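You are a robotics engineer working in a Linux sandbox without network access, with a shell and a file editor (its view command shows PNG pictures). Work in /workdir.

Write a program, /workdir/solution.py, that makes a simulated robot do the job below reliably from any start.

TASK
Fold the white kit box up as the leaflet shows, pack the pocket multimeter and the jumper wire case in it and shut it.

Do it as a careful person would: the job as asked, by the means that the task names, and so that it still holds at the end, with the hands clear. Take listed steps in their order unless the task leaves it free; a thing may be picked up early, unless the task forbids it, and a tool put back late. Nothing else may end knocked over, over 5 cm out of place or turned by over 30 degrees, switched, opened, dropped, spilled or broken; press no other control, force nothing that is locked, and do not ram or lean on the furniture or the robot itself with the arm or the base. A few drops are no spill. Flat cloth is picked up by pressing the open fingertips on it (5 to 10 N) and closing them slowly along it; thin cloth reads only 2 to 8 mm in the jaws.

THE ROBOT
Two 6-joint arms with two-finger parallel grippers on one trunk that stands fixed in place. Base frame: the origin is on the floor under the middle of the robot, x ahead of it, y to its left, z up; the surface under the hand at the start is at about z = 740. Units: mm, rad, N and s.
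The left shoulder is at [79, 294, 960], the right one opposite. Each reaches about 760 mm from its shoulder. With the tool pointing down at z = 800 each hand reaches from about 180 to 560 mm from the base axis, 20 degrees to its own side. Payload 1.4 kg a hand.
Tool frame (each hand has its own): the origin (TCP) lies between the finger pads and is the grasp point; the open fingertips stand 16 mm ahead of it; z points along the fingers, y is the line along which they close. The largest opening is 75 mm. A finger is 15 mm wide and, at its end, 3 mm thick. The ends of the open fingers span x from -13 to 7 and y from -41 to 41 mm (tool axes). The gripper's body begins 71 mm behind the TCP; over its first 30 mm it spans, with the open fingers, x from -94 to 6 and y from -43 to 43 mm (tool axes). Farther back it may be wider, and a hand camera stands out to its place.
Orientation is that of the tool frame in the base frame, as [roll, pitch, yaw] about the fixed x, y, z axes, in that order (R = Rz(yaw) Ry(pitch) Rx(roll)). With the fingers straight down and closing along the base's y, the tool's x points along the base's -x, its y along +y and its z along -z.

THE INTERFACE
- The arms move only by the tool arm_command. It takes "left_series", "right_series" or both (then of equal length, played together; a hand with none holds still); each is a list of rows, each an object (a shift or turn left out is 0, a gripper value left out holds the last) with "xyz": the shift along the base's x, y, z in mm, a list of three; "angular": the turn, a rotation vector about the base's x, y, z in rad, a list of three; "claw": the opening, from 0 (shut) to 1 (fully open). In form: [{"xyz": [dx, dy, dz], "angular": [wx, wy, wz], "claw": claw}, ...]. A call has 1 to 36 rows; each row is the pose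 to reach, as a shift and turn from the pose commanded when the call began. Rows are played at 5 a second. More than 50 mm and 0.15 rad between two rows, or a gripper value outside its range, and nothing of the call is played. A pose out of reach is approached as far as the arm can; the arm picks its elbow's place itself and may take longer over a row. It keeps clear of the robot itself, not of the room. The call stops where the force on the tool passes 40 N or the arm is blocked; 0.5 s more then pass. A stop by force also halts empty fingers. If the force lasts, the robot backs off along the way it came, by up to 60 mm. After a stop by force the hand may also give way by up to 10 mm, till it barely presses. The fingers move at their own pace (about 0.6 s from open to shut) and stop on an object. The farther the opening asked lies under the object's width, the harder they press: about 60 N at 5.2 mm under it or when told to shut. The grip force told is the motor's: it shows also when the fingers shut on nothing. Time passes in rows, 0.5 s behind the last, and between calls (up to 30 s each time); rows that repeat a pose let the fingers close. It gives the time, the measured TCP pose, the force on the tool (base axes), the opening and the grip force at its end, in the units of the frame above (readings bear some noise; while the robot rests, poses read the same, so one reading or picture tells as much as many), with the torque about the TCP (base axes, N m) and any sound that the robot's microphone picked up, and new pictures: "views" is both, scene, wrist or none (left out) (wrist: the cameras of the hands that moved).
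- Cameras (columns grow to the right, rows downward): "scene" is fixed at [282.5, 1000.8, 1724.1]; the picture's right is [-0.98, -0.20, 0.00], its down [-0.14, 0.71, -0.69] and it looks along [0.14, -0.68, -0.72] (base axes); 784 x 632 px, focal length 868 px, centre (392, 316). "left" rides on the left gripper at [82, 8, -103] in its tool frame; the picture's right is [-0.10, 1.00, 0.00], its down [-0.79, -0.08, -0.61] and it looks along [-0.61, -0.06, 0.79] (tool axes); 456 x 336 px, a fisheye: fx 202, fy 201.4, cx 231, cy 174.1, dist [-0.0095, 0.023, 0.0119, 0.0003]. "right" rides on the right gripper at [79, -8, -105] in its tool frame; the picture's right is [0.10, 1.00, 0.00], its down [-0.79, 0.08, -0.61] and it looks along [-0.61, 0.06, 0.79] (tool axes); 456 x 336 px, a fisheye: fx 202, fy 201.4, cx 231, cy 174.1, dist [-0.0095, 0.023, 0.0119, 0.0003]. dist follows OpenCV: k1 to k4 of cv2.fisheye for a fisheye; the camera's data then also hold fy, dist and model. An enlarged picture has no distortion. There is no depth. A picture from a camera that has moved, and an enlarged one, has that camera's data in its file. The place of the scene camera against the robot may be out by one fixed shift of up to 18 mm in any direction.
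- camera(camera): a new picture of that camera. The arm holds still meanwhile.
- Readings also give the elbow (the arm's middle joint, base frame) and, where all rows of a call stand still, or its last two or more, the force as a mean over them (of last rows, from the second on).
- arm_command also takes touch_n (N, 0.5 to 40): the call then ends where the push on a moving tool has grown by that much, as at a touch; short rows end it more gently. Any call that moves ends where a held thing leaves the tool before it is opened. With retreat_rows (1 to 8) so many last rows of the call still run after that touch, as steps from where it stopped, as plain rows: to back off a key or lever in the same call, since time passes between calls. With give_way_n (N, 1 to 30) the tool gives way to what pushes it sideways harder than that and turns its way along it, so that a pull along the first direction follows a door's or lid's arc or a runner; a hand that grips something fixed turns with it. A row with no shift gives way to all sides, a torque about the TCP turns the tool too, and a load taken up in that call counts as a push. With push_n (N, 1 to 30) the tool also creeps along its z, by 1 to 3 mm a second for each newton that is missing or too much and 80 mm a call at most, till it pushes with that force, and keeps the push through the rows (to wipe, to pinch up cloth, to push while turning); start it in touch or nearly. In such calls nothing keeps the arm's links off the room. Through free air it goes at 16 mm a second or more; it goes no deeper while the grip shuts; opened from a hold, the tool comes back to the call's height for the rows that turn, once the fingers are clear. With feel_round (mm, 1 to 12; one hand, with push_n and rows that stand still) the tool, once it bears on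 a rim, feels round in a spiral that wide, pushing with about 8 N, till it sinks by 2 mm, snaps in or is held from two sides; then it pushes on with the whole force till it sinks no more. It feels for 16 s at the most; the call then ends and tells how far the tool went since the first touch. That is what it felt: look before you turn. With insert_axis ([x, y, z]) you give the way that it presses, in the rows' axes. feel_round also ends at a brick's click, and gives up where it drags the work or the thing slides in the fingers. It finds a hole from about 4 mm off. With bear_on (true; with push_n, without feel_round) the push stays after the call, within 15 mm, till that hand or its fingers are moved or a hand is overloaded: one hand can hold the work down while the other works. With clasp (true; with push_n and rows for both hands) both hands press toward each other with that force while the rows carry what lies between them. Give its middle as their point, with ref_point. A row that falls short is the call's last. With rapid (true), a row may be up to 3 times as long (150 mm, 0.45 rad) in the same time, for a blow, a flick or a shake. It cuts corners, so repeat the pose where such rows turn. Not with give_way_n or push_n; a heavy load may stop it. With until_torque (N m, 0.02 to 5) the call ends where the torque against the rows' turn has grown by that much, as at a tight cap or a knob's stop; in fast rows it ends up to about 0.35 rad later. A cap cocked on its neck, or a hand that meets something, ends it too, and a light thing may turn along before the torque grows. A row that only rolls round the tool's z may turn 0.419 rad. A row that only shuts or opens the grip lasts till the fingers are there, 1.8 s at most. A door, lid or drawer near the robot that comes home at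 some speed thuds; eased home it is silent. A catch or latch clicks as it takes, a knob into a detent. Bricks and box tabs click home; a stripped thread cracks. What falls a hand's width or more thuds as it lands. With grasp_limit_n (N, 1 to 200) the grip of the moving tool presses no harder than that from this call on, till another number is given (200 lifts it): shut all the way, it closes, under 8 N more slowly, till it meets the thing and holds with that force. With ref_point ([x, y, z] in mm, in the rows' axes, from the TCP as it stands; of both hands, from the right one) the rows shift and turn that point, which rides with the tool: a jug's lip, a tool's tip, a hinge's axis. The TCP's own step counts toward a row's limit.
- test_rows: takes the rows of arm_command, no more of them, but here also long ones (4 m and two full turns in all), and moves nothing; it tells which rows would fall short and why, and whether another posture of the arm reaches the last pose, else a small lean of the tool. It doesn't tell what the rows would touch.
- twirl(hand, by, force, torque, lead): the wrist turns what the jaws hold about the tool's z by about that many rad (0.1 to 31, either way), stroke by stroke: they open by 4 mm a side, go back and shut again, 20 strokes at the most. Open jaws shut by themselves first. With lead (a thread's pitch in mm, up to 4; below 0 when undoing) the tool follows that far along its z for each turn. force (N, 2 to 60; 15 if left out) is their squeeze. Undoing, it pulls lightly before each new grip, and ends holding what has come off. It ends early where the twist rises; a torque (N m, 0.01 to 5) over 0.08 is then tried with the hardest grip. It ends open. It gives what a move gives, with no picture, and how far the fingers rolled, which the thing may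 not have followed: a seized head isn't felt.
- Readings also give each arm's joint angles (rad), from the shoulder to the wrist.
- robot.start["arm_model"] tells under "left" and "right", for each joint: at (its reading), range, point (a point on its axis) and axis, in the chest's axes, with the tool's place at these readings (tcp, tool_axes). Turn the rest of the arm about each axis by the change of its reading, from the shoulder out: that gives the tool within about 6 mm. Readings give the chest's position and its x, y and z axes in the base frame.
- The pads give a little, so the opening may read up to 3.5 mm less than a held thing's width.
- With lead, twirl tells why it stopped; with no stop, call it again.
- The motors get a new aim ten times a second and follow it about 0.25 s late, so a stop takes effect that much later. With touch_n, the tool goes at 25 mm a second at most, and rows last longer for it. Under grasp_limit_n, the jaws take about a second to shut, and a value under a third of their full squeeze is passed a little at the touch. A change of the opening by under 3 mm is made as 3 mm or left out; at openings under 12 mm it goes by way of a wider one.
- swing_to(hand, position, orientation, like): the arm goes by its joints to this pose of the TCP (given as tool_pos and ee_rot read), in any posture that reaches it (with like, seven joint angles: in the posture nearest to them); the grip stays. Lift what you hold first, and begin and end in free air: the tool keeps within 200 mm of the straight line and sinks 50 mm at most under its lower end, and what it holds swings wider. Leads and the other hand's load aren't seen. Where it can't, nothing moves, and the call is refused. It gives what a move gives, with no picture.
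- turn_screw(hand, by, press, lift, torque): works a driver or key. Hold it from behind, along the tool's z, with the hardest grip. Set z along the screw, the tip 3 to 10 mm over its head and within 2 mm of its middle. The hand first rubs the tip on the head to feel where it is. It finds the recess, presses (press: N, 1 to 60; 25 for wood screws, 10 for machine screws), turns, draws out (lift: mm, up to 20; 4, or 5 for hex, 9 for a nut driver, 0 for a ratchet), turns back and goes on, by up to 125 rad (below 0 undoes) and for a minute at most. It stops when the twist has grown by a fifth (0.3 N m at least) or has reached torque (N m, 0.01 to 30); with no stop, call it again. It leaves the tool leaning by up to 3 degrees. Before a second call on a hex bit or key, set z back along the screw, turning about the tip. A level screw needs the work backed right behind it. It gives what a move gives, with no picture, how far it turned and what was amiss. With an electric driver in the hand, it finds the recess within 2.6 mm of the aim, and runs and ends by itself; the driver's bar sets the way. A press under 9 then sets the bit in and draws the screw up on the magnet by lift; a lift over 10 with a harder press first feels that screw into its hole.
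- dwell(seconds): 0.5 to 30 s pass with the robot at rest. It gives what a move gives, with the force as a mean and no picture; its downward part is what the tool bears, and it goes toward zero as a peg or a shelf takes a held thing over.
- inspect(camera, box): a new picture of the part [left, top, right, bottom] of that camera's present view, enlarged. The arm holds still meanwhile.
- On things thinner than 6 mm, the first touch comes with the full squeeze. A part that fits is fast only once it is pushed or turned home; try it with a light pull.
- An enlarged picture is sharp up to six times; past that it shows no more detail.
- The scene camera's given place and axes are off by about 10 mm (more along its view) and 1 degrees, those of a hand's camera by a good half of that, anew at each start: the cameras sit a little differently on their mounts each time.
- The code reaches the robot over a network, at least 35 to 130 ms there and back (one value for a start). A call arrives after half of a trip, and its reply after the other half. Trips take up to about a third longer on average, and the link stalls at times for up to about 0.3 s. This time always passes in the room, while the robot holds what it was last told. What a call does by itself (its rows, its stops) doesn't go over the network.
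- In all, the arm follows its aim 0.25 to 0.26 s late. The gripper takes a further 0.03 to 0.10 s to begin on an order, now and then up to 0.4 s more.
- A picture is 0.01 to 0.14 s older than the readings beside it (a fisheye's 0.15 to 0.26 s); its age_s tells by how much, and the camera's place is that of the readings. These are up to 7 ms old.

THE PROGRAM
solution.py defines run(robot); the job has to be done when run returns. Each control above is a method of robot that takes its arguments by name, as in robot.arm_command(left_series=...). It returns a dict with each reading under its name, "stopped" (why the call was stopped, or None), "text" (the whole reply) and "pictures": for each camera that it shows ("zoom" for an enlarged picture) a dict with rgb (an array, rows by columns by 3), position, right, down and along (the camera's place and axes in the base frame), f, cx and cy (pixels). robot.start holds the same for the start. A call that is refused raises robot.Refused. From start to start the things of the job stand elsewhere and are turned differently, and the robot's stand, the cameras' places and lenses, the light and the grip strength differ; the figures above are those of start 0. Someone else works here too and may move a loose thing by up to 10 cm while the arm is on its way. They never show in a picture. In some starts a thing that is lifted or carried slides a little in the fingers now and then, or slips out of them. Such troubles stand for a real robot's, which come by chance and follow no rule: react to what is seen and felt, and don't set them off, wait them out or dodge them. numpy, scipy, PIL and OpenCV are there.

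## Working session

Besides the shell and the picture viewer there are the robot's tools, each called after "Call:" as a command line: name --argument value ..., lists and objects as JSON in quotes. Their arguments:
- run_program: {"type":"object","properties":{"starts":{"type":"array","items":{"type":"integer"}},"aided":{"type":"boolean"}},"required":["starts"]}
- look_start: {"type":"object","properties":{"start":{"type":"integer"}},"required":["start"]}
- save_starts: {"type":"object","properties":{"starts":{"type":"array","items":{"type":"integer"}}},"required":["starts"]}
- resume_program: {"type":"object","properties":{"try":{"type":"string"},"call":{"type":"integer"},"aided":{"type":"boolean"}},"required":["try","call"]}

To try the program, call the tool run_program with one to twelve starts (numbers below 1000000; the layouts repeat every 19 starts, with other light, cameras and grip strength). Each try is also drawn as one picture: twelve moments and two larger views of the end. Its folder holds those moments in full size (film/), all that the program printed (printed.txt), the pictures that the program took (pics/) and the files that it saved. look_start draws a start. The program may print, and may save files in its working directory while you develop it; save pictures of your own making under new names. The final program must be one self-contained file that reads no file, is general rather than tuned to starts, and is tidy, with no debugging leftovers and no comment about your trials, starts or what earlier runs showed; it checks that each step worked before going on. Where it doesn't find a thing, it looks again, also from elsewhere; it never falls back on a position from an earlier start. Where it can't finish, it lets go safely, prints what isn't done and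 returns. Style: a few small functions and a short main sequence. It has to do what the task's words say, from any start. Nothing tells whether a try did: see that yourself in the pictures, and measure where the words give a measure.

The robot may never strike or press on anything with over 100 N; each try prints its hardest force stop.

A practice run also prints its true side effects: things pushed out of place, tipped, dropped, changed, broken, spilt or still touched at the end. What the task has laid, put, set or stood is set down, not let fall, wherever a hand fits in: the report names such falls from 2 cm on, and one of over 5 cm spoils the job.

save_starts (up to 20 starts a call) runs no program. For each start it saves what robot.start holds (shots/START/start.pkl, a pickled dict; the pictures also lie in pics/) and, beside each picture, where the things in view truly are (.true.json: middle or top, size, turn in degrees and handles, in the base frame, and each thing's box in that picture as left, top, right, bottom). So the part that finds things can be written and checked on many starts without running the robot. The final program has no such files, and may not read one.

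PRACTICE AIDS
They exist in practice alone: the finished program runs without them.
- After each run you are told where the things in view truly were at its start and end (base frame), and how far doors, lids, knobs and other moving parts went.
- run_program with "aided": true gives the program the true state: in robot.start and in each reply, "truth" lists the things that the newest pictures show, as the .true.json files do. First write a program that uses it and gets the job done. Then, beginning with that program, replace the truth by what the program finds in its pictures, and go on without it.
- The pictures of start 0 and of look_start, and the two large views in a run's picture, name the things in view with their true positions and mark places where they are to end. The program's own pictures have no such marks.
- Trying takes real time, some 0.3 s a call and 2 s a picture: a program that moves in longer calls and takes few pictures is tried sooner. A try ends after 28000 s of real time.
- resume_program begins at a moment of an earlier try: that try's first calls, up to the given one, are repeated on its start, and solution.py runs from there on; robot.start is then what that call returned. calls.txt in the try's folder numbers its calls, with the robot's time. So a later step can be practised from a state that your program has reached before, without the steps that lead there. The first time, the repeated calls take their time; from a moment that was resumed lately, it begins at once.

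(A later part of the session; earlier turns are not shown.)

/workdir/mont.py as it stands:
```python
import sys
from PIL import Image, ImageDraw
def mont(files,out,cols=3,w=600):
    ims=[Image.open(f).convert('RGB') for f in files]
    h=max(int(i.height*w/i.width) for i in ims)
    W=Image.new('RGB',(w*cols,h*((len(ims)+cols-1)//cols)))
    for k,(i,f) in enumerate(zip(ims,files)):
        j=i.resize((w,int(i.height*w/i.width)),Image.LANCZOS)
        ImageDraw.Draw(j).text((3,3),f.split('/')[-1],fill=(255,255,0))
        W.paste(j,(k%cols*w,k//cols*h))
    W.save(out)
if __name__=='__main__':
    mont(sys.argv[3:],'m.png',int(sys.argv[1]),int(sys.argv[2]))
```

```bash
cd /workdir; cat src/d_folding.py
```

```text
# ---------------------------------------------------------------- folding

class Grasp(NamedTuple):
    """A way to come at a panel: with which hand, where along its crease, slanted how far and which way round."""
    hand: str
    along: float
    skew: float
    flip: int

    def step(self, crease, point, lean, width, finger=0, force=np.zeros(3)):
        """The fingers parallel to a panel folded by lean, with a fingertip (1 inner, -1 outer, 0 both) at the point."""
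        out, slant = ray(lean), ray(self.skew)
        z = -out * slant[0] + Z * slant[1]
        x = self.flip * (out * slant[1] + Z * slant[0])
        axes = np.array([x, cross(z, x), z]).T
        corner = np.interp(x @ out, (-0.1, 0.1), (5, -8)) if abs(self.skew) < 45 else TIP[0]
        tip = np.array([corner, finger * width / 2 * (axes[:, 1] @ ray(lean + 90)), TIP[2]])
        return Step(crease @ pose(axes, point + self.along * Z - axes @ tip), width, force, tip)

    def astride(self, crease, angle, radius, width, force=np.zeros(3)):
        return self.step(crease, radius * ray(angle), angle, width, force=force)


def grasps(hands, alongs, skews, cheap_skew=8):
    middle = np.mean(alongs)
    return [(skew / cheap_skew + abs(along - middle) / 30, Grasp(hand, along, sign * skew, -sign))
            for hand in hands for along in alongs for skew in skews for sign in (1, -1)]


def approach(rig, hand, steps, choice):
    """Go to the first of the steps, look at the box from there, and work the steps out anew."""
    rig.worker = hand
    rig.travel(hand, steps(choice)[0][0])
    look(rig, hand)
    return steps(choice)


def touching(axes, point, toward, width=0, force=0):
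    """The step in which the shut fingertips, coming along `toward`, touch a face at the point and push on it."""
    corners = np.array([(x, y, 16) for x in (-8, 5) for y in (-3, 3)])
    reach = corners @ axes.T @ toward
    tip = corners[reach > reach.max() - 1].mean(0)
    return Step(pose(axes, point - axes @ tip), width, force * toward, tip)


HOLDING_PLACES = {'left': [('base', 50), ('back wall', 108), ('lid', 165)],
                  'right': [*(('base', y) for y in (50, 25, 0, -25, -60)), ('front wall', -108), ('inner wall', -158)]}


def holds(rig, hand, force=18):
    """Ways for a hand to press the box down where it lies flat, leaning out of the other hand's way."""
    away = heading(rig.box.frame) + 90 * SIDE[hand]
    places = [(abs(x) / 30 + abs(y - 50) / 30, apply(rig.box.frames[panel], (x, y, CARD)))
              for panel, y in HOLDING_PLACES[hand] for x in (0, -45, 45)]
    return [(cost + (45 - tilt) / 5 + abs(swing) / 15 + abs(abs(roll) - 90) / 15,
             touching(pointing(away + swing, tilt, roll), place, -Z, force=force))
            for cost, place in places if place[2] < TABLE + CARD + 1.5 and on_top(rig.table, place) > 10
            for swing in (0, -30, 30) for tilt in (45, 35, 25) for roll in (90, -90, 55, -55, 125, -125)]


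def room_while_held(rig, hands, moving, sweep):
    """A function that tells the room that a hand has for its steps, with the other one holding the box."""
    stands = {other(hand): [rig.arms[hand].bulk([step]) for _, step in holds(rig, hand)
                            if rig.alone(hand, [step], also=sweep) > 6] for hand in map(other, hands)}

    def room(hand, steps):
        own, bulk, between = rig.alone(hand, steps, moving=[moving]), rig.arms[hand].bulk(steps), -9
        for stand in stands[hand] if own > -2 else ():
            between = max(between, apart(bulk, stand))
            if between > min(own, 20):
                break
        return own if own < -2 else min(own, between)

    return room


def hold(rig, hand, work, sweep=()):
    """A hand presses the box down where it leaves room for the other hand's steps and for what they sweep along."""
    arm, mate = rig.arms[hand], rig.arms[other(hand)].bulk(work)
    if not rig.idle(hand) and rig.clearance(hand, [arm.step], mate=mate, also=sweep) > 4:
        return
    step = best_of('hold the box', holds(rig, hand), lambda s: min(
        rig.clearance(hand, [s], mate=mate, also=sweep), rig.alone(hand, [s, s.lifted(60)])))
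    rig.give_way(other(hand), [step.lifted(30), step])
    rig.travel(hand, step.lifted(60))
    rig.move(hand, [step.lifted(10)], pace=20, squeeze=FIRM)
    rig.move(hand, [step.lifted(-4)], pace=4)
    rig.move(hand, [step], pace=16)


class Edge(NamedTuple):
    """A panel's free edge: how far it lies from the crease, where along it and by which hands it may be taken."""
    depth: float
    alongs: tuple
    hands: tuple
    moment: float = 130  # what it takes to fold the crease, in N mm
    rock: float = 26  # by how many degrees the hand rocks to lift the edge
    press: tuple = ()  # the way on which a finger presses the panel over


# Each stage of a press: the panel's angle, the fingertip's distance from the crease, the fingers' lean and opening,
# and the force inward and downward, beyond what folds the crease.
SIDE_PRESS = ((125, 35, 123, 15, 0, 0), (141, 35, 112, 15, 0.4, 4.2), (147, 35, 101, 22, 0.9, 10.2), (153, 35, 92, 22, 1.5, 17))
WING_PRESS = ((125, 26, 123, 15, 0, 0), (141, 23, 121, 15, 1.8, 2.4), (153, 20, 106, 22, 0.7, 9), (165, 18, 92, 22, 1.2, 11))
EDGES = {'right side': Edge(47, (-40, 0, 40), HANDS, press=SIDE_PRESS),
         'left side': Edge(47, (-40, 0, 40), HANDS, press=SIDE_PRESS),
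         'right lid wing': Edge(38.2, (50, 65, 80), ('left',), 85, press=WING_PRESS),
         'left lid wing': Edge(38.2, (-50, -65, -80), ('left',), 85, press=WING_PRESS),
         'wall top': Edge(50.5, (-15, 0, 15), ('right',), rock=34),
         'lid flap': Edge(38.3, (-30, 0, 30), ('left',))}
LOW_EDGE = 15  # an edge that lies lower over the table is nipped up before it is taken


def free_edge(box, name):
    """How far from a panel's crease its free edge lies, and at what angle. The wall's top ends with the inner wall."""
    if name != 'wall top':
        return EDGES[name].depth, box.angles[name]
    x, y, _ = apply(inverse(box.crease(name)) @ box.frames['inner wall'], (0, -179, CARD / 2))
    return np.hypot(x, y), np.degrees(np.arctan2(y, x))


def edge_height(box, name):
    depth, angle = free_edge(box, name)
    return apply(box.crease(name), depth * ray(angle))[2] - TABLE


def nip(rig, name, gap=6, force=24):
    """Raise a flat panel's edge off the table: one finger pins the card inside the crease, the other lifts the edge.

    The first lift is short, as only the very fingertip has hold. Each further one gets lower under the edge."""
    depth, alongs, hands, _, rock, _ = EDGES[name]
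    width = min(depth + gap + 20, WIDEST - 2)
    pin, level = np.array([depth + gap - width, CARD / 2, 0]), 90 - np.degrees(CARD / width)

    def pressing(grasp, lean, opening, inward=0):
        """While the hand is level, the outer finger bears some of the force."""
        crease = rig.box.crease(name)
        step = grasp.step(crease, pin, level + lean, opening, 1, -force * Z - inward * crease[:3, 0])
        return step._replace(at=step.at * (1, 1 if lean > 0 else 0.4, 1))

    def steps(grasp):
        down = pressing(grasp, -1, width)
        return [down.lifted(50), down.lifted(8), down], [pressing(grasp, rock - 3, depth + 5)]

    def shutting(*leans):
        """The hand also pushes the edge inward, as hard as the arm's softness that way allows."""
        choices = [[pressing(grasp, lean, width - gap, inward) for inward in (7, 5, 3, 1.5, 0)] for lean in leans]
        best = [min(steps, key=arm.softness) for steps in choices]
        return [step._replace(width=0, force=step.force / arm.softness(step)) for step in best]

    def lift(lean):
        """Returns whether the jaws kept hold of the edge."""
        nonlocal force
        (_, near, down), _ = steps(grasp)
        rig.move(hand, [near], pace=20, rest=1, squeeze=FIRM)
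        rig.settle(hand)
        rig.move(hand, [down.lifted(-5)], pace=4)
        stopped = rig.play(hand, [down], pace=14)
        for _ in range(3):
            before = arm.width
            stopped = stopped or rig.play(hand, shutting(-1), pace=14, rest=2, squeeze=16)
            if before - 1.5 < arm.width or arm.width < width - gap - 3:
                break
        peek(rig, ' closed', hand)
        for leans, rest in (((2, 8), 0), ((14,), 0), ((lean,), 8)):
            held = arm.width > depth - 12 and not stopped
            if held:
                stopped = rig.play(hand, shutting(*leans), 4, rest)
        held = held and bool(stopped or arm.width > depth - 12)
        force *= 0.88 if stopped else 1
        peek(rig, 'rocked', hand)
        opened = arm.step._replace(width=min(max(arm.width, depth) + 12, WIDEST))
        rig.play(hand, [opened, opened.lifted(0)], pace=20)
        rig.move(hand, [arm.step.lifted(4)], pace=20)
        arm.trim *= 0
        return held

    def room(grasp):
        outer_finger = apply(rig.box.crease(name), (depth + gap, 0, grasp.along))
        return min(rig.alone(grasp.hand, sum(steps(grasp), [])), 3 * on_top(rig.table, outer_finger) - 12)

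    grasp = best_of('raise the ' + name, grasps(hands, alongs, (0, 12, 24), 2), room)
    hand, arm, lifts = grasp.hand, rig.arms[grasp.hand], 0
    if len(hands) == 1:
        hold(rig, other(hand), sum(steps(grasp), []))
    else:
        rig.park(other(hand))
    approach(rig, hand, steps, grasp)
    for _ in range(5):
        if lifts < 3:
            lifts += lift(rock if lifts else 0.73 * rock)
    rig.move(hand, [arm.step.lifted(45)], pace=20)
    angle = 24 if lifts > 1 else 10
    rig.belief.expect({name: angle / 4, 'inner wall': angle * 0.75} if name == 'wall top' else {name: angle})


def pinching(grasp, box, name, lean=84):
    """Steps that take a raised edge between the jaws: the outer pad carries it up while they close."""
    crease, (depth, now) = box.crease(name), free_edge(box, name)
    bite = min(depth * ray(now)[1] - 2, 15)
    ready = grasp.step(crease, depth * ray(now) - bite * ray(lean) + 9 * X, lean, 56, -1)
    closing, inward = [], -crease[:3, 0]
    for width in (32, 20, 11, 3):
        angle = max(now, lean - np.degrees(np.arctan2(width - 3, bite)))
        step = grasp.step(crease, depth * ray(angle) - bite * ray(lean) - ray(lean + 90), lean, width, -1)
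        closing.append(step._replace(width=0, force=2 * inward - 2 * Z if width > 11 else 2.5 * inward))
    return [ready.back(55), ready.back(8), ready, ready.moved(11 * inward)._replace(force=2 * inward)], closing, depth - bite


def grip_card(rig, hand, most=9):
    if not 1 < rig.grip(hand, 0) < most:
        raise Failed('the card does not lie flat in the jaws')


def release(rig, hand, leaving):
    rig.move(hand, leaving[:1], rest=2)
    rig.move(hand, leaving[1:], pace=20)


def pinch(rig, hand, name, opened, closing):
    if edge_height(rig.box, name) < 11:
        raise Failed(f'the {name} lies too low to be taken')
    rig.belief.expect(rolled(5, 40) if name == 'wall top' else {name: 40}, 12)
    rig.move(hand, opened[:2], pace=20)
    rig.move(hand, opened[2:3], pace=4)
    rig.settle(hand, 1.5)
    rig.move(hand, opened[3:], pace=6)
    rig.move(hand, closing[:1], pace=50, rest=7, squeeze=14)
    rig.move(hand, closing[1:], pace=4)
    rig.arms[hand].trim *= 0
    grip_card(rig, hand, 6.5)
    peek(rig, ' pinched', hand)


def swinging(grasp, crease, start, end, radius, moment=0):
    return [grasp.astride(crease, angle, radius, 0, moment / radius * crease[:3, :3] @ ray(angle + 90))
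            for angle in np.linspace(start, end, 2 + int(abs(end - start) / 10))]


def bend(rig, name):
    """Take a raised panel between the jaws and crease it far enough over that it springs back to about upright.

    The pressing finger may slide to the crease or off the edge. Its lead, a force inward, is set against that."""
    depth, alongs, hands, moment, _, press = EDGES[name]
    if edge_height(rig.box, name) < LOW_EDGE:
        nip(rig, name)
    peak, sweep = press[-1][0], rig.box.sweep(name, (60, 90, 120, 150))
    room = room_while_held(rig, hands, name, sweep)

    def steps(grasp):
        crease = rig.box.crease(name)

        def pressing(angle, radius, lean, width, inward=0, down=0):
            force = moment / press[0][1] * ray(angle + 90) * (angle > 120) - (inward + rig.leads[name] * (down > 0), down, 0)
            return grasp.step(crease, radius * ray(angle) + CARD / 2 * ray(angle - 90), lean, width, -1, crease[:3, :3] @ force)

        opened, closing, bitten = pinching(grasp, rig.box, name)
        down = [pressing(*stage) for stage in press]
        if press is SIDE_PRESS:
            back = [pressing(angle, depth - 12, 92, width) for angle, width in ((140, 26), (115, 30), (0.53 * peak, 34))]
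        else:
            back = [down[-1].lifted(height) for height in (0, 15, 30)]
        return opened, closing, swinging(grasp, crease, 85, 124, bitten, moment), down, back + [back[-1].back(50)]

    grasp = best_of('bend the ' + name, grasps(hands, alongs, (0, 15, 25, 35)),
                    lambda g: room(g.hand, sum(steps(g), [])[::2]))
    hand, arm = grasp.hand, rig.arms[grasp.hand]
    hold(rig, other(hand), sum(steps(grasp), [])[::2], sweep)
    opened, closing, over, down, back = approach(rig, hand, steps, grasp)
    pinch(rig, hand, name, opened, closing)
    rig.move(hand, over, pace=20)
    rig.move(hand, down[:1], pace=50, rest=1)
    peek(rig, 'in', hand)
    rig.move(hand, down[1:], pace=10)
    at_crease = apply(inverse(rig.box.crease(name)) @ arm.pose, down[-1].at)[0] > -13
    rig.leads[name] += 0.8 if at_crease else -0.6 * (press is WING_PRESS)
    debug(' lead', apply(inverse(rig.box.crease(name)) @ arm.pose, down[-1].at), rig.leads[name])
    rig.wait(7)
    peek(rig, 'peak', hand)
    arm.trim *= 0
    rig.move(hand, back, pace=14)
    rig.belief.expect({name: 0.59 * (124 if at_crease else peak),
                       **{ear: -15 for ear, panel in PANELS.items() if panel.parent == name}})


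def bend_flap(rig, name, peak=129):
    """Crease the flap so that it rests short of square, to spring against the front wall and hold the lid shut."""
    _, alongs, (hand,), *_ = EDGES[name]
    if edge_height(rig.box, name) < LOW_EDGE:
        nip(rig, name)

    def steps(grasp):
        crease = rig.box.crease(name)
        opened, closing, radius = pinching(grasp, rig.box, name)
        back = swinging(grasp, crease, peak, 0.62 * peak, radius)
        loose = back[-1]._replace(width=30)
        return opened, closing, swinging(grasp, crease, 85, peak, radius), back, [loose, loose.back(50)]

    grasp = best_of('bend the flap', grasps([hand], alongs, (0, 15, 25)),
                    lambda g: rig.alone(hand, sum(steps(g), [])[::2], moving=[name]))
    hold(rig, other(hand), sum(steps(grasp)[:3], []), rig.box.sweep(name, (90, peak)))
    opened, closing, over, back, leaving = approach(rig, hand, steps, grasp)
    pinch(rig, hand, name, opened, closing)
    rig.move(hand, over, pace=20)
    rig.settle(hand, 3)
    rig.wait(7)
    peek(rig, 'peak', hand)
    rig.arms[hand].trim *= 0
    rig.move(hand, back, pace=20)
    release(rig, hand, leaving)
    rig.belief.expect({name: 0.59 * peak})


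def fold_ear(rig, name, radius=39):
    """Take an ear between the jaws from above, and roll it round its upright crease.

    It is lifted a little meanwhile, so that its tip passes over the slot in the base."""
    hand, side = 'right' if 'front' in name else 'left', PANELS[name].parent
    up, sweep = np.sign(rig.box.crease(name)[2, 2]), rig.box.sweep(name, (90, 120, 150))
    room = room_while_held(rig, [hand], side, sweep)

    def steps(choice):
        grasp, ahead, peak = choice
        crease, now = rig.box.crease(name), rig.box.angles[name]
        opened = grasp.step(crease, radius * ray(now), now + ahead, 44)
        lean = ray(max(rig.box.angles[side] - 82, 0))[1]
        over, back = ([step.moved(lean * max((step.pose[:3, 3] - crease[:3, 3]) @ crease[:3, 1], 0) * Z)
                       for step in swinging(grasp, crease, *ends, radius)] for ends in ((now + ahead, peak), (peak, 0.58 * peak)))
        loose = back[-1]._replace(width=24)
        return [opened.back(35), opened], over, back, [loose, loose.back(35)]

    options = [(abs(slant) / 5 + ahead / 4 + (peak < 150) * 20 + (150 - peak) / 4,
                (Grasp(hand, 27 * up, -up * (90 + slant), flip), ahead, peak))
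               for slant in (0, -8, 8, -15, 15, -22) for flip in (1, -1) for ahead in (0, 20, 40, 55) for peak in (150, 135, 120, 90)
               if peak > min(1.7 * rig.box.angles[name] + 10, 149)]
    choice = best_of('fold the ' + name, options, lambda c: room(hand, sum(steps(c), [])[::2]))
    hold(rig, other(hand), sum(steps(choice), [])[::2], sweep)
    coming, over, back, leaving = approach(rig, hand, steps, choice)
    rig.move(hand, coming, pace=15)
    rig.move(hand, over[:1], pace=5, squeeze=FIRM)
    grip_card(rig, hand)
    rig.move(hand, over[1:], pace=25)
    rig.wait(6)
    peek(rig, 'peak', hand)
    jammed = rig.arms[hand].width > 7
    rig.move(hand, back, pace=25)
    release(rig, hand, leaving)
    rig.belief.expect({name: 0.585 * (94 if jammed else choice[2])}, 3)


def rolled(wall, top):
    """The front wall at one angle, and another shared by the two creases at that wall's top."""
    return {'front wall': wall, 'wall top': top / 2, 'inner wall': top / 2}


def raise_front(rig, name):
    """Take the inner wall by its edge and draw the front wall up against the ears."""
    if edge_height(rig.box, 'wall top') < LOW_EDGE:
        nip(rig, 'wall top')

    def steps(grasp):
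        box = rig.box
        opened, closing, radius = pinching(grasp, box, 'wall top')

        def at(wall, top, force):
            return grasp.astride(box.folded(rolled(wall, top)).crease('inner wall'), top / 2, radius - 3, 0, force)

        up = [at(wall, 82 - wall * 0.8, wall / 25 * box.frame[:3, :3] @ (0, ray(wall)[1], ray(wall)[0]))
              for wall in np.linspace(0, 88, 8)]
        loose = at(54, 14, 0 * Z)._replace(width=30)
        return opened, closing, up, [at(70, 14, 0 * Z), at(54, 14, 0 * Z)], [loose, loose.back(50)]

    grasp = best_of('raise the ' + name, grasps(['right'], (-15, 0, 15), (0, 15, 25)),
                    lambda g: rig.alone('right', sum(steps(g), [])[::2], moving=[name]))
    hold(rig, 'left', sum(steps(grasp), [])[::2])
    opened, closing, up, back, leaving = approach(rig, 'right', steps, grasp)
    pinch(rig, 'right', 'wall top', opened, closing)
    rig.move('right', up, pace=12)
    rig.wait(6)
    peek(rig, 'peak', 'right')
    rig.move('right', back, pace=12)
    release(rig, 'right', leaving)
    rig.belief.expect(rolled(50, 24))


def roll_over(rig):
    """One finger rolls the inner wall over the ears, the other backs the front wall; then they squeeze both."""
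    def steps(grasp):
        box, crease = rig.box, rig.box.crease('front wall')

        def at(inward, height, width, lean=90, push=(0, 0), finger=1):
            return grasp.step(crease, np.array([-inward, height, 0]), lean, width, finger, -crease[:3, :3] @ (*push, 0))

        def behind(wall, off, lean):
            inner = inverse(crease) @ box.folded({'front wall': wall}).frames['inner wall']
            outward, height, _ = apply(inner, (0, -163.3, CARD / 2 - off))
            return at(-outward, height, 56, lean)

        def under(wall, off, lean, width, push=(0, 0)):
            outward, height, _ = 30 * ray(wall) + (CARD / 2 + off) * ray(wall - 90)
            return at(-outward, height, width, lean, push, -1)

        now = box.angles['front wall']
        if box.angles['wall top'] + box.angles['inner wall'] < 70:
            near = behind(now, 24, 75)
            over = [behind(now, 10, 75), behind(70, 9, 85), behind(90, 6, 90),
                    at(28, 63, 56, push=(1, 4)), at(30, 48, 56, push=(1, 6)), at(29, 36, 48, push=(0, 7))]
        else:  # a wall that is curled already has to be raised by the outer finger
            near = under(min(now, 55), 12, 55, 74)
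            over = [under(min(now, 55), 0, 55, 74), under(70, 0, 55, 74, (3, -1)), under(90, 0, 55, 74, (4, 0)),
                    under(90, 0, 55, 44, (4, 0)), under(90, 0, 73, 38, (3, 4)), under(90, 0, 90, 34, (2, 7))]
        down = [at(24, 26, 28, push=(0, 7)), at(16, 12, 19, push=(0, 5)), at(8, 8, 11, push=(0, 2))]
        down = [step._replace(width=0) for step in down]
        return [near.back(60), near], over, down, [down[-1]._replace(force=-15 * Z)]

    def room(grasp):
        way, shut = sum(steps(grasp), []), rig.box.folded(rolled(90, 180))
        mate = rig.arms['right'].bulk(way[-1:])
        return min(rig.alone('right', way[:-2], moving=['front wall']),
                   max(rig.clearance('left', sum(propping(rig, step), [])[::2], shut, mate=mate) for _, step in props(rig)[::5]))

    grasp = best_of('roll the wall over', grasps(['right'], (-45, 0, 45), (0, 12, 24), 3), room)
    hold(rig, 'left', sum(steps(grasp), []))
    coming, over, squeezing, holding = approach(rig, 'right', steps, grasp)
    rig.belief.expect(rolled(55, 100), 15)
    rig.move('right', coming, pace=20)
    rig.move('right', over, pace=10)
    peek(rig, 'over', 'right')
    rig.move('right', squeezing[:1], pace=10, rest=3, squeeze=10)
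    rig.move('right', squeezing[1:], pace=6, rest=6, squeeze=FIRM)
    rig.move('right', holding, pace=14)
    peek(rig, 'squeezed', 'right')
    if not 6 < rig.arms['right'].width < 16:
        raise Failed('the inner wall did not come down')
    rig.belief.expect({'front wall': 90, 'wall top': 60, 'inner wall': 120}, 4)


def props(rig, opening=14):
    """Ways for the left hand to stand one fingertip on the base, with the other against the inner wall."""
    options = []
    for swing, tilt, roll, x in itertools.product((0, -20, 20), (45, 55, 35), (90, -90), (0, -45, 45)):
        axes = pointing(heading(rig.box.frame) + 90 + swing, tilt, roll)
        corners = np.array([(a, b * (opening / 2 + 3), 16) for a in (-8, 5) for b in (-1, 1)])
        local = corners @ axes.T @ rig.box.frame[:3, :3]
        lowest = corners[np.argsort(local[:, 2])[:2]].mean(0)
        place = apply(rig.box.frame, (x, -73.3 - local[:, 1].min(), CARD - local[:, 2].min()))
        options.append((abs(swing) / 5 + abs(tilt - 45) / 3, Step(pose(axes, place), opening, -20 * Z, lowest)))
    return options


def propping(rig, step):
    inward = rig.box.frame[:3, 1]
    return ([step.lifted(25).moved(50 * inward), step.lifted(6).moved(12 * inward)],
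            [step.lifted(4)._replace(force=-3 * inward), step._replace(force=-3 * inward - 3 * Z)],
            [step._replace(force=-3 * inward + step.force)])


def prop(rig):
    """The left hand takes the inner wall over from the right one, and holds the base down beside it."""
    def steps(number):
        return propping(rig, props(rig)[number][1])

    number = best_of('prop the inner wall', [(cost, k) for k, (cost, _) in enumerate(props(rig))],
                     lambda k: rig.clearance('left', sum(steps(k), [])[::2]) + 3)
    rig.travel('left', steps(number)[0][0])
    with contextlib.suppress(Failed):  # little of the box shows from here, but the right hand has hold of it
        look(rig, 'left')
    coming, against, pressing = steps(number)
    rig.move('left', coming, pace=15)
    rig.move('left', against, pace=4)
    rig.move('left', pressing, pace=16)
    peek(rig, 'propped', 'left')


def press_home(rig):
    """Press on the front wall's top, and spread the left fingers against the inner wall, till its tabs click."""
    def steps(choice):
        x, azimuth, tilt, roll = choice
        axes = pointing(heading(rig.box.frame) + azimuth, tilt, roll - azimuth)
        step = Step(pose(axes, apply(rig.box.frame, (x, -72.5, 53)) - axes @ TIP), 0, -28 * Z)
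        return [step.lifted(30), step.lifted(8)], [step]

    def spread(*widths):
        for width in widths:
            if not rig.clicks:
                rig.move('left', [propped._replace(width=width)], rest=2)
                peek(rig, 'push', 'left')

    def close_up():
        """Each push drives the left fingertip back a little. Slide it up to the inner wall again."""
        if not rig.clicks:
            rig.move('left', [propped.lifted(2)._replace(force=-6 * inward)], pace=16, rest=2)
            rig.move('left', [propped], pace=16)
            peek(rig, 'seated', 'left')

    def press(force):
        if not rig.clicks:
            rig.move('right', [step._replace(force=-force * Z)], pace=12)
            peek(rig, 'press', 'right')

    propped, inward = rig.arms['left'].step, rig.box.frame[:3, 1]
    eased = rig.arms['right'].step.lifted(0)
    rig.move('right', [eased], pace=16, rest=1)
    rig.grip('right', 40)
    rig.move('right', [eased._replace(width=40).lifted(75)], pace=20)
    options = [(tilt / 3 + abs(x) / 30 + abs(abs(roll) - 90) / 10, (x, azimuth, tilt, roll))
               for tilt, azimuth in ((0, 0), (15, -45), (15, -135), (25, 180), (25, 0))
               for roll in (90, -90, 55, -55, 125, -125) for x in (0, -45, 45)]
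    choice = best_of('press the wall home', options, lambda c: rig.clearance('right', sum(steps(c), [])[::2]))
    coming, (step,) = approach(rig, 'right', steps, choice)
    rig.move('right', coming, pace=10, rest=1)
    rig.settle('right', 1.5)
    rig.move('right', [step._replace(force=-3 * Z)], pace=4)
    press(24)
    spread(18, 22, 16, 26, 14)
    for width in (21, 23, 25, 25):  # the tabs slide best under a light press, and go in under a firm one
        close_up()
        spread(21, 16)
        press(9)
        spread(width)
        press(26)
        spread(width + 3, 14)
    rig.move('right', [step.lifted(0), step.lifted(60)], pace=20)
    rig.move('left', [propped], rest=2)
    rig.move('left', [propped.lifted(0), propped.back(60)], pace=20)


LOCKED = {'front wall': 89, 'wall top': 80, 'inner wall': 99}


def lock_front(rig, name):
    rig.clicks = 0
    roll_over(rig)
    try:
        prop(rig)
        press_home(rig)
    finally:
        rig.belief.expect(LOCKED if rig.clicks else rolled(50, 104), 5 if rig.clicks else 10)


def raise_lid(rig, name):
    """Take the lid by a wing and draw the back wall up against the ears."""
    def steps(choice):
        box, (wing, grasp) = rig.box, choice

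        def at(wall, lid, force=0):
            raised = box.folded({name: wall, 'lid': lid})
            return grasp.astride(raised.crease(wing), box.angles[wing], 25, 0, force * raised.frames['lid'][:3, 2])

        up = [at(wall, wall / 12, wall / 90) for wall in np.linspace(box.angles[name], 64, 9)]
        opened, loose = up[0]._replace(width=40), at(38, 0)._replace(width=30)
        return [opened.back(50), opened], up, [at(50, 0), at(38, 0)], [loose, loose.back(45)]

    options = [(abs(skew - 35) / 8, (wing, Grasp('left', side * along, side * skew, flip)))
               for wing, side in (('right lid wing', 1), ('left lid wing', -1))
               for along in (40, 60) for skew in (30, 38, 46) for flip in (1, -1)]
    choice = best_of('raise the lid', options, lambda c: rig.alone('left', sum(steps(c), [])[::2], moving=[name]))
    hold(rig, 'right', steps(choice)[1], rig.box.sweep(name, (45, 75)))
    coming, up, back, leaving = approach(rig, 'left', steps, choice)
    rig.move('left', coming, pace=12)
    grip_card(rig, 'left')
    rig.move('left', up, pace=20)
    rig.wait(6)
    peek(rig, 'peak', 'left')
    rig.move('left', back, pace=20)
    release(rig, 'left', leaving)
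    rig.belief.expect({name: 24, 'lid': 0}, 5)
```

```bash
cd /workdir; for r in 095 096; do for d in runs/${r}_start*; do echo $d; grep -E "\] (horn|over|pressed|out) " $d/log.txt | cut -c1-200; grep -A1 "plan shut" $d/log.txt | head -1; done; done | cut -c1-210 | sed 's/\[ */[/g; s/  */ /g' | grep -v "] out" | awk '{print}' | head -130
```

```text
runs/095_start38
 [673.4] over r [38.3 -52.5 27.7][38.1 -100.7 27.8] e[-0.3 -0. -9.7][-0.2 0. -0.3] w48.2 F[-4 -2 4] t | d2,1,0.5 fw=89 wt=14 iw=120
 [1325.5] horn r [-8.9 -66.9 40.7][-8.9 -66.9 40.7] e[-2.2 -1.1 -6.3][-0.8 0.5 -0.1] w0.0 F[3 1 2] t[0 0 0 0 0 0] | d2,1,0.5 lfp=76
 [1341.3] over l [-6.6 -13.6 102.3][-6.6 -13.6 102.3] e[-0.2 1.6 13. ][-0.2 -0.3 -0.2] w0.0 F[-1 2 4] t | d2,3,0.8 bw=90 l=59
 [1347.2] pressed l [-5.9 -18.7 54. ][-5.9 -18.7 54. ] e[0.6 4.2 -18.9][2.2 -0.2 -0.1] w0.0 F[0 0 5] t | d2,2,0.7 bw=87 l=89 lfp=111
 plan shut the lid 30 90 0 -90 25 22.5 jumper wire case
runs/095_start40
 [647.1] over r [-1.1 -54.3 32.4][-1.1 -102.5 32.5] e[-0.9 -1.7 -5. ][-0.2 0.7 0. ] w48.2 F[1 1 7] t | d-4,2,-0.0 fw=87 wt=15 iw=117
 [1354.9] horn r [-9.4 -67.4 41.5][-9.4 -67.4 41.5] e[-2.7 -1.6 -5.5][-1. 0.5 0.1] w0.0 F[1 1 1] t[0 0 0 0 0 0] | d-3,-0,0.3 lbe=88 wt=78
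 [1371.5] over l [-6.5 -12.9 103.8][-6.5 -12.9 103.8] e[0. 2.3 14.4][-0.3 -0. -0. ] w0.0 F[0 3 6] t | d-2,0,0.3 lbe=88 wt=78 bw=90 l=58
 [1377.5] pressed l [-5.7 -18.1 55.2][-5.7 -18.1 55.2] e[0.7 4.8 -17.7][2.2 -0.3 0. ] w0.0 F[2 1 5] t | d-2,-0,0.2 lbe=88 wt=78 bw=87 l=89 lfp=108
 plan shut the lid 30 90 0 -90 25 23.2 jumper wire case
runs/095_start41
 [748.3] over r [39.5 -53.8 27.7][39.5 -101.8 28. ] e[1. -1.1 -9.7][-0.4 0.1 -0.1] w48.0 F[-1 0 4] t | d-3,0,0.1 fw=85 wt=11 iw=124
 [804.7] over r [37.9 -47.9 17.8][37.9 -81.8 17.4] e[-0.6 1.1 -13.9][0.6 0.2 0. ] w33.9 F[-2 -3 3] t | d-3,0,-0.1 fw=86 wt=42 iw=103
 [1087.6] over r [37.1 -47.9 14.9][37.2 -82.1 14.8] e[-1.3 1.1 -16.7][0.2 0.4 0.2] w34.2 F[-1 -2 1] t | d-3,-0,0.2 fw=86 wt=61 iw=86
 [1862.8] horn r [-8.7 -66.6 41.1][-8.7 -66.6 41.1] e[-2.1 -0.9 -6. ][-0.4 0.6 -0.2] w0.0 F[-2 0 2] t[0 0 0 0 0 0] | d-4,-1,-0.0 wt=86 iw=93
 [1878.5] over l [-6.7 -15.2 101.2][-6.7 -15.2 101.2] e[-0.3 0.1 11.8][-0.7 -0.2 0.1] w0.0 F[1 1 4] t | d-3,-1,-0.1 wt=86 iw=93 bw=90 l=60 lfp=79
 [1884.4] pressed l [-6. -19.1 54.9][-6. -19.1 54.9] e[0.4 3.9 -18. ][2.2 -0.5 0. ] w0.0 F[2 2 4] t | d-3,-1,0.1 wt=86 iw=93 bw=87 l=88 lfp=109
 plan shut the lid 30 90 0 -90 25 23.1 jumper wire case
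runs/095_start46
 [721.1] over r [38.2 -53.9 28.4][38.3 -101.8 28.8] e[-0.2 -1.1 -8.9][-0.5 0.1 0. ] w47.9 F[4 3 4] t | d-6,-0,0.3 fw=87 wt=10 iw=126
 [1403.3] horn r [-6.2 -68. 41.9][-6.2 -68. 41.9] e[0.3 -2.2 -5. ][-0.7 -0. -0.2] w0.0 F[0 1 1] t[0 0 0 0 0 0] | d-6,0,-0.0 wt=77 iw=102
 [1420.0] over l [-7. -13.9 102.1][-7. -13.9 102.1] e[-0.6 1.4 12.8][-0.3 -0.3 0.3] w0.0 F[1 2 6] t | d-6,1,0.2 wt=77 iw=102 bw=90 l=59
 [1426.1] pressed l [-6.7 -18.9 84. ][-6.7 -18.9 84. ] e[-0.2 4.7 10.8][-0.3 0.1 0.1] w0.0 F[1 7 19] t | d-6,1,0.4 wt=77 iw=102 bw=90 l=67 lfp=92
 plan shut the lid 30 90 0 -90 25 24.1 jumper wire case
runs/095_start47
 [611.7] over r [39.3 -54. 30. ][39.1 -101.9 30.2] e[0.7 -1.3 -7.4][-0.3 0.1 -0.2] w47.9 F[1 0 4] t | d3,-3,-0.1 fw=86 wt=18 iw=116
 [1411.1] horn r [-7. -67.2 41.8][-7. -67.2 41.8] e[-0.4 -1.3 -5.2][-1.3 0.4 -0.1] w0.0 F[1 0 1] t[0 0 -1 1 0 0] | d-1,-4,-0.4 
 [1426.9] over l [-6.1 -14.5 102.5][-6.1 -14.5 102.5] e[0.5 0.9 13.1][-0.7 0.1 -0. ] w0.0 F[2 1 6] t | d-0,-4,-0.2 bw=90 l=58
 [1432.9] pressed l [-5.9 -19.1 56.5][-5.9 -19.1 56.5] e[0.5 3.8 -16.4][2.2 -0.6 -0.4] w0.0 F[1 1 4] t | d-0,-4,-0.2 bw=87 l=87 lfp=105
 plan shut the lid 30 90 0 -90 25 23.8 jumper wire case
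runs/095_start49
 [630.4] over r [38.1 -54.9 29.5][37.9 -103. 30. ] e[-0.4 -2.2 -7.8][-0.6 0.2 -0.2] w48.1 F[0 -1 4] t | d1,-5,0.1 fw=90 wt=12 iw=119
 [1372.3] horn r [-9.7 -67.4 41.3][-9.7 -67.4 41.3] e[-3.1 -1.6 -5.7][-0.8 0.5 -0.1] w0.0 F[1 3 0] t[0 0 0 0 0 0] | d2,-4,-0.1 lfe=90 lfp=75
 [1388.8] over l [-6.1 -14.3 102.9][-6.1 -14.3 102.9] e[0.3 1. 13.5][-0.4 -0.1 -0.1] w0.0 F[-3 3 6] t | d2,-3,-0.0 lfe=90 bw=90 l=58 lfp=76
 [1394.7] pressed l [-5.3 -19.2 83.9][-5.3 -19.2 83.9] e[1.2 4.4 10.7][-0.2 0.1 0.2] w0.0 F[0 6 17] t | d2,-3,0.2 lfe=90 bw=90 l=68 lfp=94
 plan shut the lid 30 90 0 -90 25 23.3 jumper wire case
runs/095_start50
 [576.4] over r [39.4 -53.5 28.5][39.3 -101.4 28.7] e[0.8 -0.8 -8.9][-0.2 0. -0.1] w47.9 F[-1 0 4] t | d-2,-1,0.2 rbe=-42 fw=85 wt=12 iw=120
 [1270.2] horn r [-8. -67.1 41.1][-8. -67.1 41.1] e[-1.4 -1.3 -5.9][-1.1 0.5 -0.2] w0.0 F[-3 0 0] t[0 0 0 0 0 0] | d-3,-0,0.2 bw=21 l=0 lfp=75
 [1285.8] over l [-5.5 -13.2 101.8][-5.5 -13.2 101.8] e[1. 2. 12.5][-0.1 -0.2 -0.1] w0.0 F[-1 4 6] t | d-3,0,0.4 bw=90 l=58 lfp=76
 [1291.6] pressed l [-5.3 -17.2 54.9][-5.3 -17.2 54.9] e[1.2 5.7 -18. ][2.6 -0.2 0. ] w0.0 F[2 1 3] t | d-2,0,0.4 bw=87 l=88 lfp=108
 plan shut the lid 30 90 0 -90 25 22.6 jumper wire case
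runs/095_start51
 [618.2] over r [39.5 -53.8 28.2][39.3 -102. 28.5] e[0.9 -1.2 -9.2][-0.3 -0. -0.2] w48.2 F[2 2 4] t | d-0,-7,-0.2 fw=88 wt=11 iw=123
 [1391.0] horn r [-8.8 -66.6 41.2][-8.8 -66.6 41.2] e[-2.2 -0.9 -5.9][-0.4 0.5 0.1] w0.0 F[0 0 1] t[0 0 0 0 0 0] | d-0,-7,-0.1 rfe=90 wt=78
 [1408.0] over l [-7.2 -14.4 101.7][-7.2 -14.4 101.7] e[-0.6 0.9 12.3][-0.4 0.1 -0.1] w0.0 F[0 3 6] t | d-0,-6,-0.3 rfe=90 wt=78 bw=90 l=58
 [1414.1] pressed l [-7.2 -19.3 54.8][-7.2 -19.3 54.8] e[-0.7 3.7 -18.2][1.9 -0.2 -0.1] w0.0 F[2 0 4] t | d-0,-6,-0.3 rfe=90 wt=78 bw=87 l=88 lfp=108
 plan shut the lid 30 90 0 -90 25 22.3 jumper wire case
runs/095_start52
 [658.5] over r [39.3 -54.4 28.8][39.2 -102.7 29.1] e[0.7 -1.8 -8.6][-0.3 -0.2 -0.1] w48.3 F[-5 -3 4] t | d0,1,0.3 lfe=90 fw=90 wt=12 iw=121
 [902.1] over r [37.5 -48.1 15.7][37.4 -81.6 15.3] e[-0.9 1.1 -16. ][0.5 0.5 -0.1] w33.5 F[-5 -5 2] t | d1,1,0.6 lfe=89 fw=86 wt=61 iw=85
 [1652.1] horn r [-8.6 -68.1 41.7][-8.6 -68.1 41.7] e[-2. -2.3 -5.2][-0.9 0.4 0.1] w0.0 F[0 0 1] t[0 0 0 0 0 0] | d-1,1,0.3 
 [1667.9] over l [-6.7 -14.2 102. ][-6.7 -14.2 102. ] e[-0.2 1.2 12.6][-0.6 0.1 0. ] w0.0 F[-2 2 5] t | d0,2,0.2 bw=90 l=59
 [1673.6] pressed l [-6.3 -20.3 83.9][-6.3 -20.3 83.9] e[0.3 3.4 10.6][-0.4 0.4 0.2] w0.0 F[1 7 18] t | d0,2,0.2 bw=90 l=68 lfp=92
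 plan shut the lid 30 90 0 -90 25 22.0 jumper wire case
runs/095_start53
 [586.9] over r [38.5 -55.1 29.3][38.5 -103. 29.9] e[0.1 -2.3 -7.9][-0.7 0.2 -0.1] w47.9 F[1 0 4] t | d5,1,0.6 fw=86 wt=12 iw=121
 [1246.1] horn r [-8.3 -68.4 41.8][-8.3 -68.4 41.8] e[-1.7 -2.6 -5.2][-0.6 0. 0.1] w0.0 F[0 1 0] t[0 0 0 0 0 0] | d6,1,0.5 wt=78 l=1 lfp=75
 [1261.7] over l [-6.8 -15.3 101.1][-6.8 -15.3 101.1] e[-0.3 0. 11.7][-0.6 -0. -0.3] w0.0 F[0 1 5] t | d5,2,0.7 wt=78 bw=90 l=59
 [1267.5] pressed l [-6.2 -20.2 84.4][-6.2 -20.2 84.4] e[0.3 3.4 11.2][-0.5 0.2 0.2] w0.0 F[2 6 18] t | d5,2,0.7 wt=78 bw=90 l=67 lfp=91
 plan shut the lid 30 90 0 -90 25 22.6 jumper wire case
runs/095_start54
 [635.0] over r [38.5 -52.2 29.2][38.5 -99.8 29.2] e[0. 0.6 -8.3][-0. -0. -0.] w47.6 F[5 3 4] t | d4,-1,-0.4 fw=88 wt=16 iw=118
 [1292.8] horn r [-10.1 -67.7 41.1][-10.1 -67.7 41.1] e[-3.4 -1.8 -5.8][-1. 0.5 0.1] w0.0 F[0 1 0] t[0 0 0 0 0 0] | d4,-1,0.0 lfp=75
 [1309.3] over l [-5.4 -13.9 103.1][-5.4 -13.9 103.1] e[1.1 1.4 13.7][-0.4 -0.1 -0.1] w0.0 F[0 2 6] t | d4,-0,-0.0 bw=90 l=59
 [1315.5] pressed l [-5.2 -19.5 85.2][-5.2 -19.5 85.2] e[1.3 4.1 12. ][-0.3 0.2 0.2] w0.0 F[0 6 16] t | d4,-0,-0.0 bw=90 l=68 lfp=93
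 plan shut the lid 30 90 0 -90 25 22.6 jumper wire case
runs/095_start56
 [647.8] over r [-45.7 -54.7 31.7][-45.8 -102.8 31.9] e[-0.6 -2. -5.7][-0.3 0.7 -0.1] w48.1 F[0 1 5] t | d4,-0,-0.2 fw=89 wt=18 iw=113
 [1421.1] horn r [-8.6 -67.3 40.1][-8.6 -67.3 40.1] e[-2. -1.5 -6.9][-0.8 0.4 -0. ] w0.0 F[-3 1 1] t[0 0 0 0 0 0] | d4,-1,-0.1 lbe=88 wt=77 iw=102
 [1437.0] over l [-6. -14.4 102.2][-6. -14.4 102.2] e[0.5 0.8 12.8][-0.1 0.1 -0. ] w0.0 F[-1 2 6] t | d4,-1,0.1 lbe=88 wt=77 iw=102 bw=90 l=58
 [1443.2] pressed l [-5.8 -19.6 53.3][-5.8 -19.6 53.3] e[0.7 3.3 -19.6][2.4 -0.1 -0.3] w0.0 F[1 1 5] t | d4,-1,0.1 lbe=88 wt=77 iw=102 bw=87 l=89 lfp=109
 plan shut the lid 30 90 0 -90 25 22.6 jumper wire case
runs/096_start57
 [718.4] over r [-46.3 -54.4 31.4][-46.4 -102.6 31.8] e[-1.4 -1.8 -5.9][-0.5 -0.1 -0.1] w48.2 F[1 0 5] t | d1,3,0.3 fw=86 wt=17 iw=114
 [1362.9] horn r [-8.8 -66.9 40.7][-8.8 -66.9 40.7] e[-2.2 -1.1 -6.2][-1.1 0.3 -0.2] w0.0 F[1 1 0] t[0 0 0 0 0 0] | d1,2,0.6 wt=77
 [1378.3] over l [-6.3 -13.3 102.8][-6.3 -13.3 102.8] e[0.3 1.9 13.4][-0.1 0.2 -0.1] w0.0 F[-2 4 7] t | d0,2,0.9 wt=77 iw=102 bw=90 l=58
 [1384.1] pressed l [-7. -10.2 97.3][-7. -10.2 97.3] e[-0.5 13.3 24.1][0.6 0.5 0.9] w0.0 F[0 10 25] t | d0,1,1.0 wt=77 iw=102 bw=83 l=67 lfp=64
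 plan shut the lid 30 90 0 -90 25 21.8 jumper wire case
runs/096_start58
 [674.7] over r [40.5 -54.1 30.2][40.6 -102.1 30.5] e[2. -1.4 -7.1][-0.3 -0. 0.1] w48.0 F[3 3 5] t | d-2,0,0.1 fw=90 wt=12 iw=120
 [1394.0] horn r [-8. -68.9 41.1][-8. -68.9 41.1] e[-1.4 -3.1 -5.9][-0.8 0.4 -0.1] w0.0 F[-1 0 0] t[0 0 0 0 0 0] | d-0,1,0.0 
 [1410.1] over l [-6.1 -14.8 101.9][-6.1 -14.8 101.9] e[0.5 0.5 12.6][-0.5 0.2 -0.1] w0.0 F[-1 1 5] t | d-0,2,0.4 lbe=90 bw=90 l=59
 [1416.2] pressed l [-5.3 -19. 84.8][-5.3 -19. 84.8] e[1.3 4.7 11.5][-0.7 0.4 0.4] w0.0 F[0 6 19] t | d-0,2,0.4 lbe=90 bw=90 l=67 lfp=91
 plan shut the lid 30 90 0 -90 25 22.0 jumper wire case
runs/096_start59
 [649.2] over r [-1.9 -54.5 31.3][-1.9 -102.8 31.8] e[-1.6 -1.9 -5.9][-0.6 0.8 -0.1] w48.3 F[1 0 4] t | d-2,-0,0.1 fw=87 wt=16 iw=116
 [1340.3] horn r [-8.9 -67.6 41.2][-8.9 -67.6 41.2] e[-2.1 -1.8 -5.8][-1. 0.9 0.1] w0.0 F[-1 1 0] t[0 0 0 1 0 0] | d-1,-1,0.4 wt=78 bw=20 l=4
 [1356.1] over l [-7.6 -13.8 103.7][-7.6 -13.8 103.7] e[-1.2 1.6 14.3][-0.7 -0.3 -0. ] w0.0 F[2 2 6] t | d-1,-1,0.5 wt=78 bw=90 l=58
 [1362.1] pressed l [-7.3 -18.4 53.7][-7.3 -18.4 53.7] e[-0.9 4.6 -19.2][1.8 -0.4 -0.1] w0.0 F[1 0 5] t | d-1,-1,0.3 wt=78 bw=87 l=89 lfp=109
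 plan shut the lid 30 90 0 -90 25 23.0 jumper wire case
runs/096_start60
 [664.5] over r [38.2 -53.9 30.7][38.1 -101.8 31. ] e[-0.4 -1.2 -6.7][-0.4 0.1 -0.1] w47.9 F[-2 -1 3] t | d-2,-0,0.2 fw=89 wt=12 iw=121
 [1409.7] horn r [-7.3 -67.2 42. ][-7.3 -67.2 42. ] e[-0.7 -1.5 -5. ][-0.6 0.5 -0.2] w0.0 F[1 1 1] t[0 0 0 0 0 0] | d-5,-0,0.3 bw=18 l=6
 [1425.8] over l [-7.8 -13.8 102.4][-7.8 -13.8 102.4] e[-1.2 1.5 13. ][-0.5 0.2 -0.2] w0.0 F[0 2 6] t | d-4,-0,0.3 bw=90 l=58
 [1431.5] pressed l [-7.2 -19.1 53.9][-7.2 -19.1 53.9] e[-0.7 3.9 -19. ][1.8 0. 0. ] w0.0 F[2 0 6] t | d-4,-1,0.2 bw=87 l=89 lfp=109
 plan shut the lid 30 90 0 -90 25 23.2 jumper wire case
runs/096_start61
 [579.7] over r [38.7 -54.5 30.4][38.7 -102.8 30.6] e[0.2 -2. -7. ][-0.3 0. 0.1] w48.3 F[-4 -2 5] t | d3,-1,-0.1 fw=90 wt=12 iw=120
 [1321.7] horn r [-8.2 -67.4 41.7][-8.2 -67.4 41.7] e[-1.5 -1.7 -5.3][-0.6 0.8 -0.2] w0.0 F[-1 1 1] t[0 0 0 0 0 0] | d2,-2,-0.2 rfe=90 iw=102
 [1337.7] over l [-7.2 -13.8 100.4][-7.2 -13.8 100.4] e[-0.7 1.5 11.1][-0.3 -0.1 0. ] w0.0 F[0 2 6] t | d2,-1,-0.0 rfe=90 lbe=88 iw=102 bw=90 l=59
 [1343.3] pressed l [-6.5 -19.2 83.7][-6.5 -19.2 83.7] e[0.1 4.4 10.4][-0.1 0.3 0.1] w0.0 F[0 5 18] t | d2,-2,0.1 rfe=90 lbe=88 iw=102 bw=90 l=67 lfp=92
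 plan shut the lid 30 90 0 -90 25 24.7 pocket multimeter
runs/096_start62
 [640.8] over r [38.4 -53.4 30.1][38.4 -101.5 30.1] e[-0.1 -0.8 -7.4][-0. -0. -0.1] w48.1 F[1 2 4] t | d-0,-2,0.5 fw=89 wt=12 iw=121
 [766.4] over r [36.2 -44.8 13. ][36.3 -77.8 12.6] e[-2.1 4.6 -18.8][0.7 0.6 0.2] w33.0 F[1 0 0] t | d2,-2,1.5 lfe=90 fw=90 wt=78 iw=101
 [1579.6] horn r [-8.9 -68.5 40.9][-8.9 -68.5 40.9] e[-2.3 -2.7 -6. ][-1.1 0.4 0.2] w0.0 F[-1 2 0] t[0 0 0 0 0 0] | d-2,-4,0.2 lfe=90 wt=91 iw=88
 [1595.4] over l [-6.6 -14.1 101.7][-6.6 -14.1 101.7] e[-0.1 1.2 12.3][-0.3 0.2 0.1] w0.0 F[-3 3 5] t | d-1,-4,0.5 lfe=90 wt=91 iw=88 bw=90 l=59
 [1601.3] pressed l [-6.7 -19.5 54.6][-6.7 -19.5 54.6] e[-0.2 3.5 -18.3][1.8 -0. -0.1] w0.0 F[2 0 4] t | d-1,-4,0.5 lfe=90 wt=91 iw=88 bw=87 l=89 lfp=106
 plan shut the lid 30 90 0 -90 25 21.7 jumper wire case
runs/096_start63
 [685.7] over r [-46.4 -55. 31.8][-46.5 -103. 32.3] e[-1.3 -2.2 -5.4][-0.6 0.7 -0.1] w48.0 F[0 0 4] t | d7,1,0.0 rfe=90 fw=90 wt=12 iw=116
 [1352.8] horn r [-10.4 -67.8 40.7][-10.4 -67.8 40.7] e[-3.6 -1.9 -6.2][-1.2 0.9 0.3] w0.0 F[0 1 -1] t[0 1 -1 0 0 0] | d5,0,-0.1 rfe=90 wt=78 lfp=74
 [1368.8] over l [-7.8 -13.8 103.1][-7.8 -13.8 103.1] e[-1.3 1.5 13.8][-0.4 -0. 0.1] w0.0 F[0 2 6] t | d5,0,0.5 rfe=90 rbe=87 wt=77 bw=90 l=58 lfp=75
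 [1374.5] pressed l [-6.5 -18.6 54. ][-6.5 -18.6 54. ] e[-0. 4.5 -19. ][1.9 0. 0.1] w0.0 F[2 1 4] t | d5,0,0.5 rfe=90 rbe=87 wt=78 bw=87 l=88 lfp=106
 plan shut the lid 30 90 0 -90 25 23.2 jumper wire case
runs/096_start64
 [694.5] over r [-45.5 -48.7 34. ][-45.4 -97.1 33.3] e[-0.4 3.4 -3.9][0.8 0.3 0.1] w48.4 F[0 0 4] t | d1,1,-0.2 rs=83 ls=90 rfe=89 fw=88 wt=16 iw=103
runs/096_start67
 [705.1] over r [39.1 -52.3 28.5][39. -100.4 28.7] e[0.5 0.3 -8.9][-0.3 -0.2 -0.1] w48.1 F[3 3 4] t | d7,0,0.4 fw=88 wt=14 iw=117
 [1422.0] horn r [-9. -67.1 40.5][-9. -67.1 40.5] e[-2.4 -1.3 -6.5][-0.6 0.4 0. ] w0.0 F[-3 -1 0] t[0 0 0 0 0 0] | d6,2,0.5 lfe=90 wt=78 lfp=75
 [1438.2] over l [-6.1 -13.3 100.3][-6.1 -13.3 100.3] e[0.4 1.9 11. ][-0. 0. -0.] w0.0 F[1 3 6] t | d6,2,0.5 lfe=90 wt=78 bw=90 l=59 lfp=76
 [1444.0] pressed l [-5.6 -18.9 84. ][-5.6 -18.9 84. ] e[1. 4.7 10.8][-0.2 0.4 0.4] w0.0 F[0 6 18] t | d6,2,0.7 lfe=90 wt=78 bw=90 l=67 lfp=92
 plan shut the lid 30 90 0 -90 25 23.4 jumper wire case
runs/096_start71
 [667.2] over r [39.8 -54.8 28.6][39.8 -103. 29.1] e[1.2 -2.1 -8.6][-0.6 -0.3 -0. ] w48.2 F[1 1 4] t | d3,1,0.3 fw=86 wt=12 iw=121
 [1415.0] horn r [-8.6 -68. 40.5][-8.6 -68. 40.5] e[-1.9 -2.2 -6.5][-0.8 0.7 0.1] w0.0 F[2 1 1] t[0 0 0 0 0 0] | d3,1,0.5 lbe=88 l=1
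 [1430.9] over l [-6.5 -14.6 100.5][-6.5 -14.6 100.5] e[0. 0.6 11.1][-0. 0.2 -0. ] w0.0 F[2 3 6] t | d3,3,0.7 lbe=88 bw=90 l=59
```

```bash
cd /workdir; tail -42 runs/096_start57/calls.txt | cut -c1-170; ls runs/096_start57/film; grep STOP runs/096_start57/log.txt
```

```text
711 1348.1 s camera
712 1349.9 s arm_command
713 1351.0 s dwell
714 1351.0 s camera
715 1355.4 s arm_command
716 1356.5 s dwell
717 1356.6 s camera
718 1358.4 s arm_command
719 1359.3 s arm_command
720 1360.3 s arm_command
721 1361.3 s arm_command
722 1362.9 s arm_command
723 1362.9 s camera
724 1365.5 s arm_command
725 1366.6 s dwell
726 1366.7 s camera
727 1368.5 s arm_command
728 1376.3 s arm_command
729 1378.3 s arm_command
730 1378.3 s camera
731 1379.9 s arm_command
732 1381.3 s arm_command
733 1382.7 s arm_command
734 1384.1 s arm_command
735 1384.1 s camera
736 1385.3 s arm_command
737 1387.9 s arm_command
738 1388.0 s camera
739 1393.8 s arm_command
740 1394.7 s arm_command
741 1401.3 s dwell
742 1402.7 s arm_command
743 1404.1 s arm_command
744 1406.2 s arm_command
745 1411.0 s arm_command
746 1412.1 s dwell
747 1412.2 s camera
748 1419.4 s arm_command
749 1425.2 s arm_command
750 1426.3 s dwell
751 1426.4 s camera
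752 1434.9 s arm_command
00_0s.png
01_43s.png
02_99s.png
03_141s.png
04_221s.png
05_310s.png
06_497s.png
07_688s.png
08_855s.png
09_1001s.png
10_1235s.png
11_1435s.png
STOP 79.7 row 6 (left hand): the force on the tool passed its limit at 40  [] 6/7 q [ 21  63  82  54  81 -46] dq [ 1  8  5  1 -9  1] gap 101 F [3 0 0]
STOP 151.2 row 10 (left hand): the force on the tool passed its limit at 40 [] 10/25 q [ 27  49 106  32  93 -39] dq [ 2  6  6  5 -9  4] gap 112 F [ 1 -1  0]
```

```bash
cd /workdir; python mont.py 3 600 runs/096_start57/pics/{783_right,786_left,791_left,796_left,799_left,808_left}.png 2>&1 | tail -1; ls runs/096_start57/pics | tail -24 | grep png
```

```text
760_right.png
766_right.png
771_right.png
774_right.png
777_right.png
783_right.png
786_left.png
791_left.png
796_left.png
799_left.png
808_left.png
812_right.png
```

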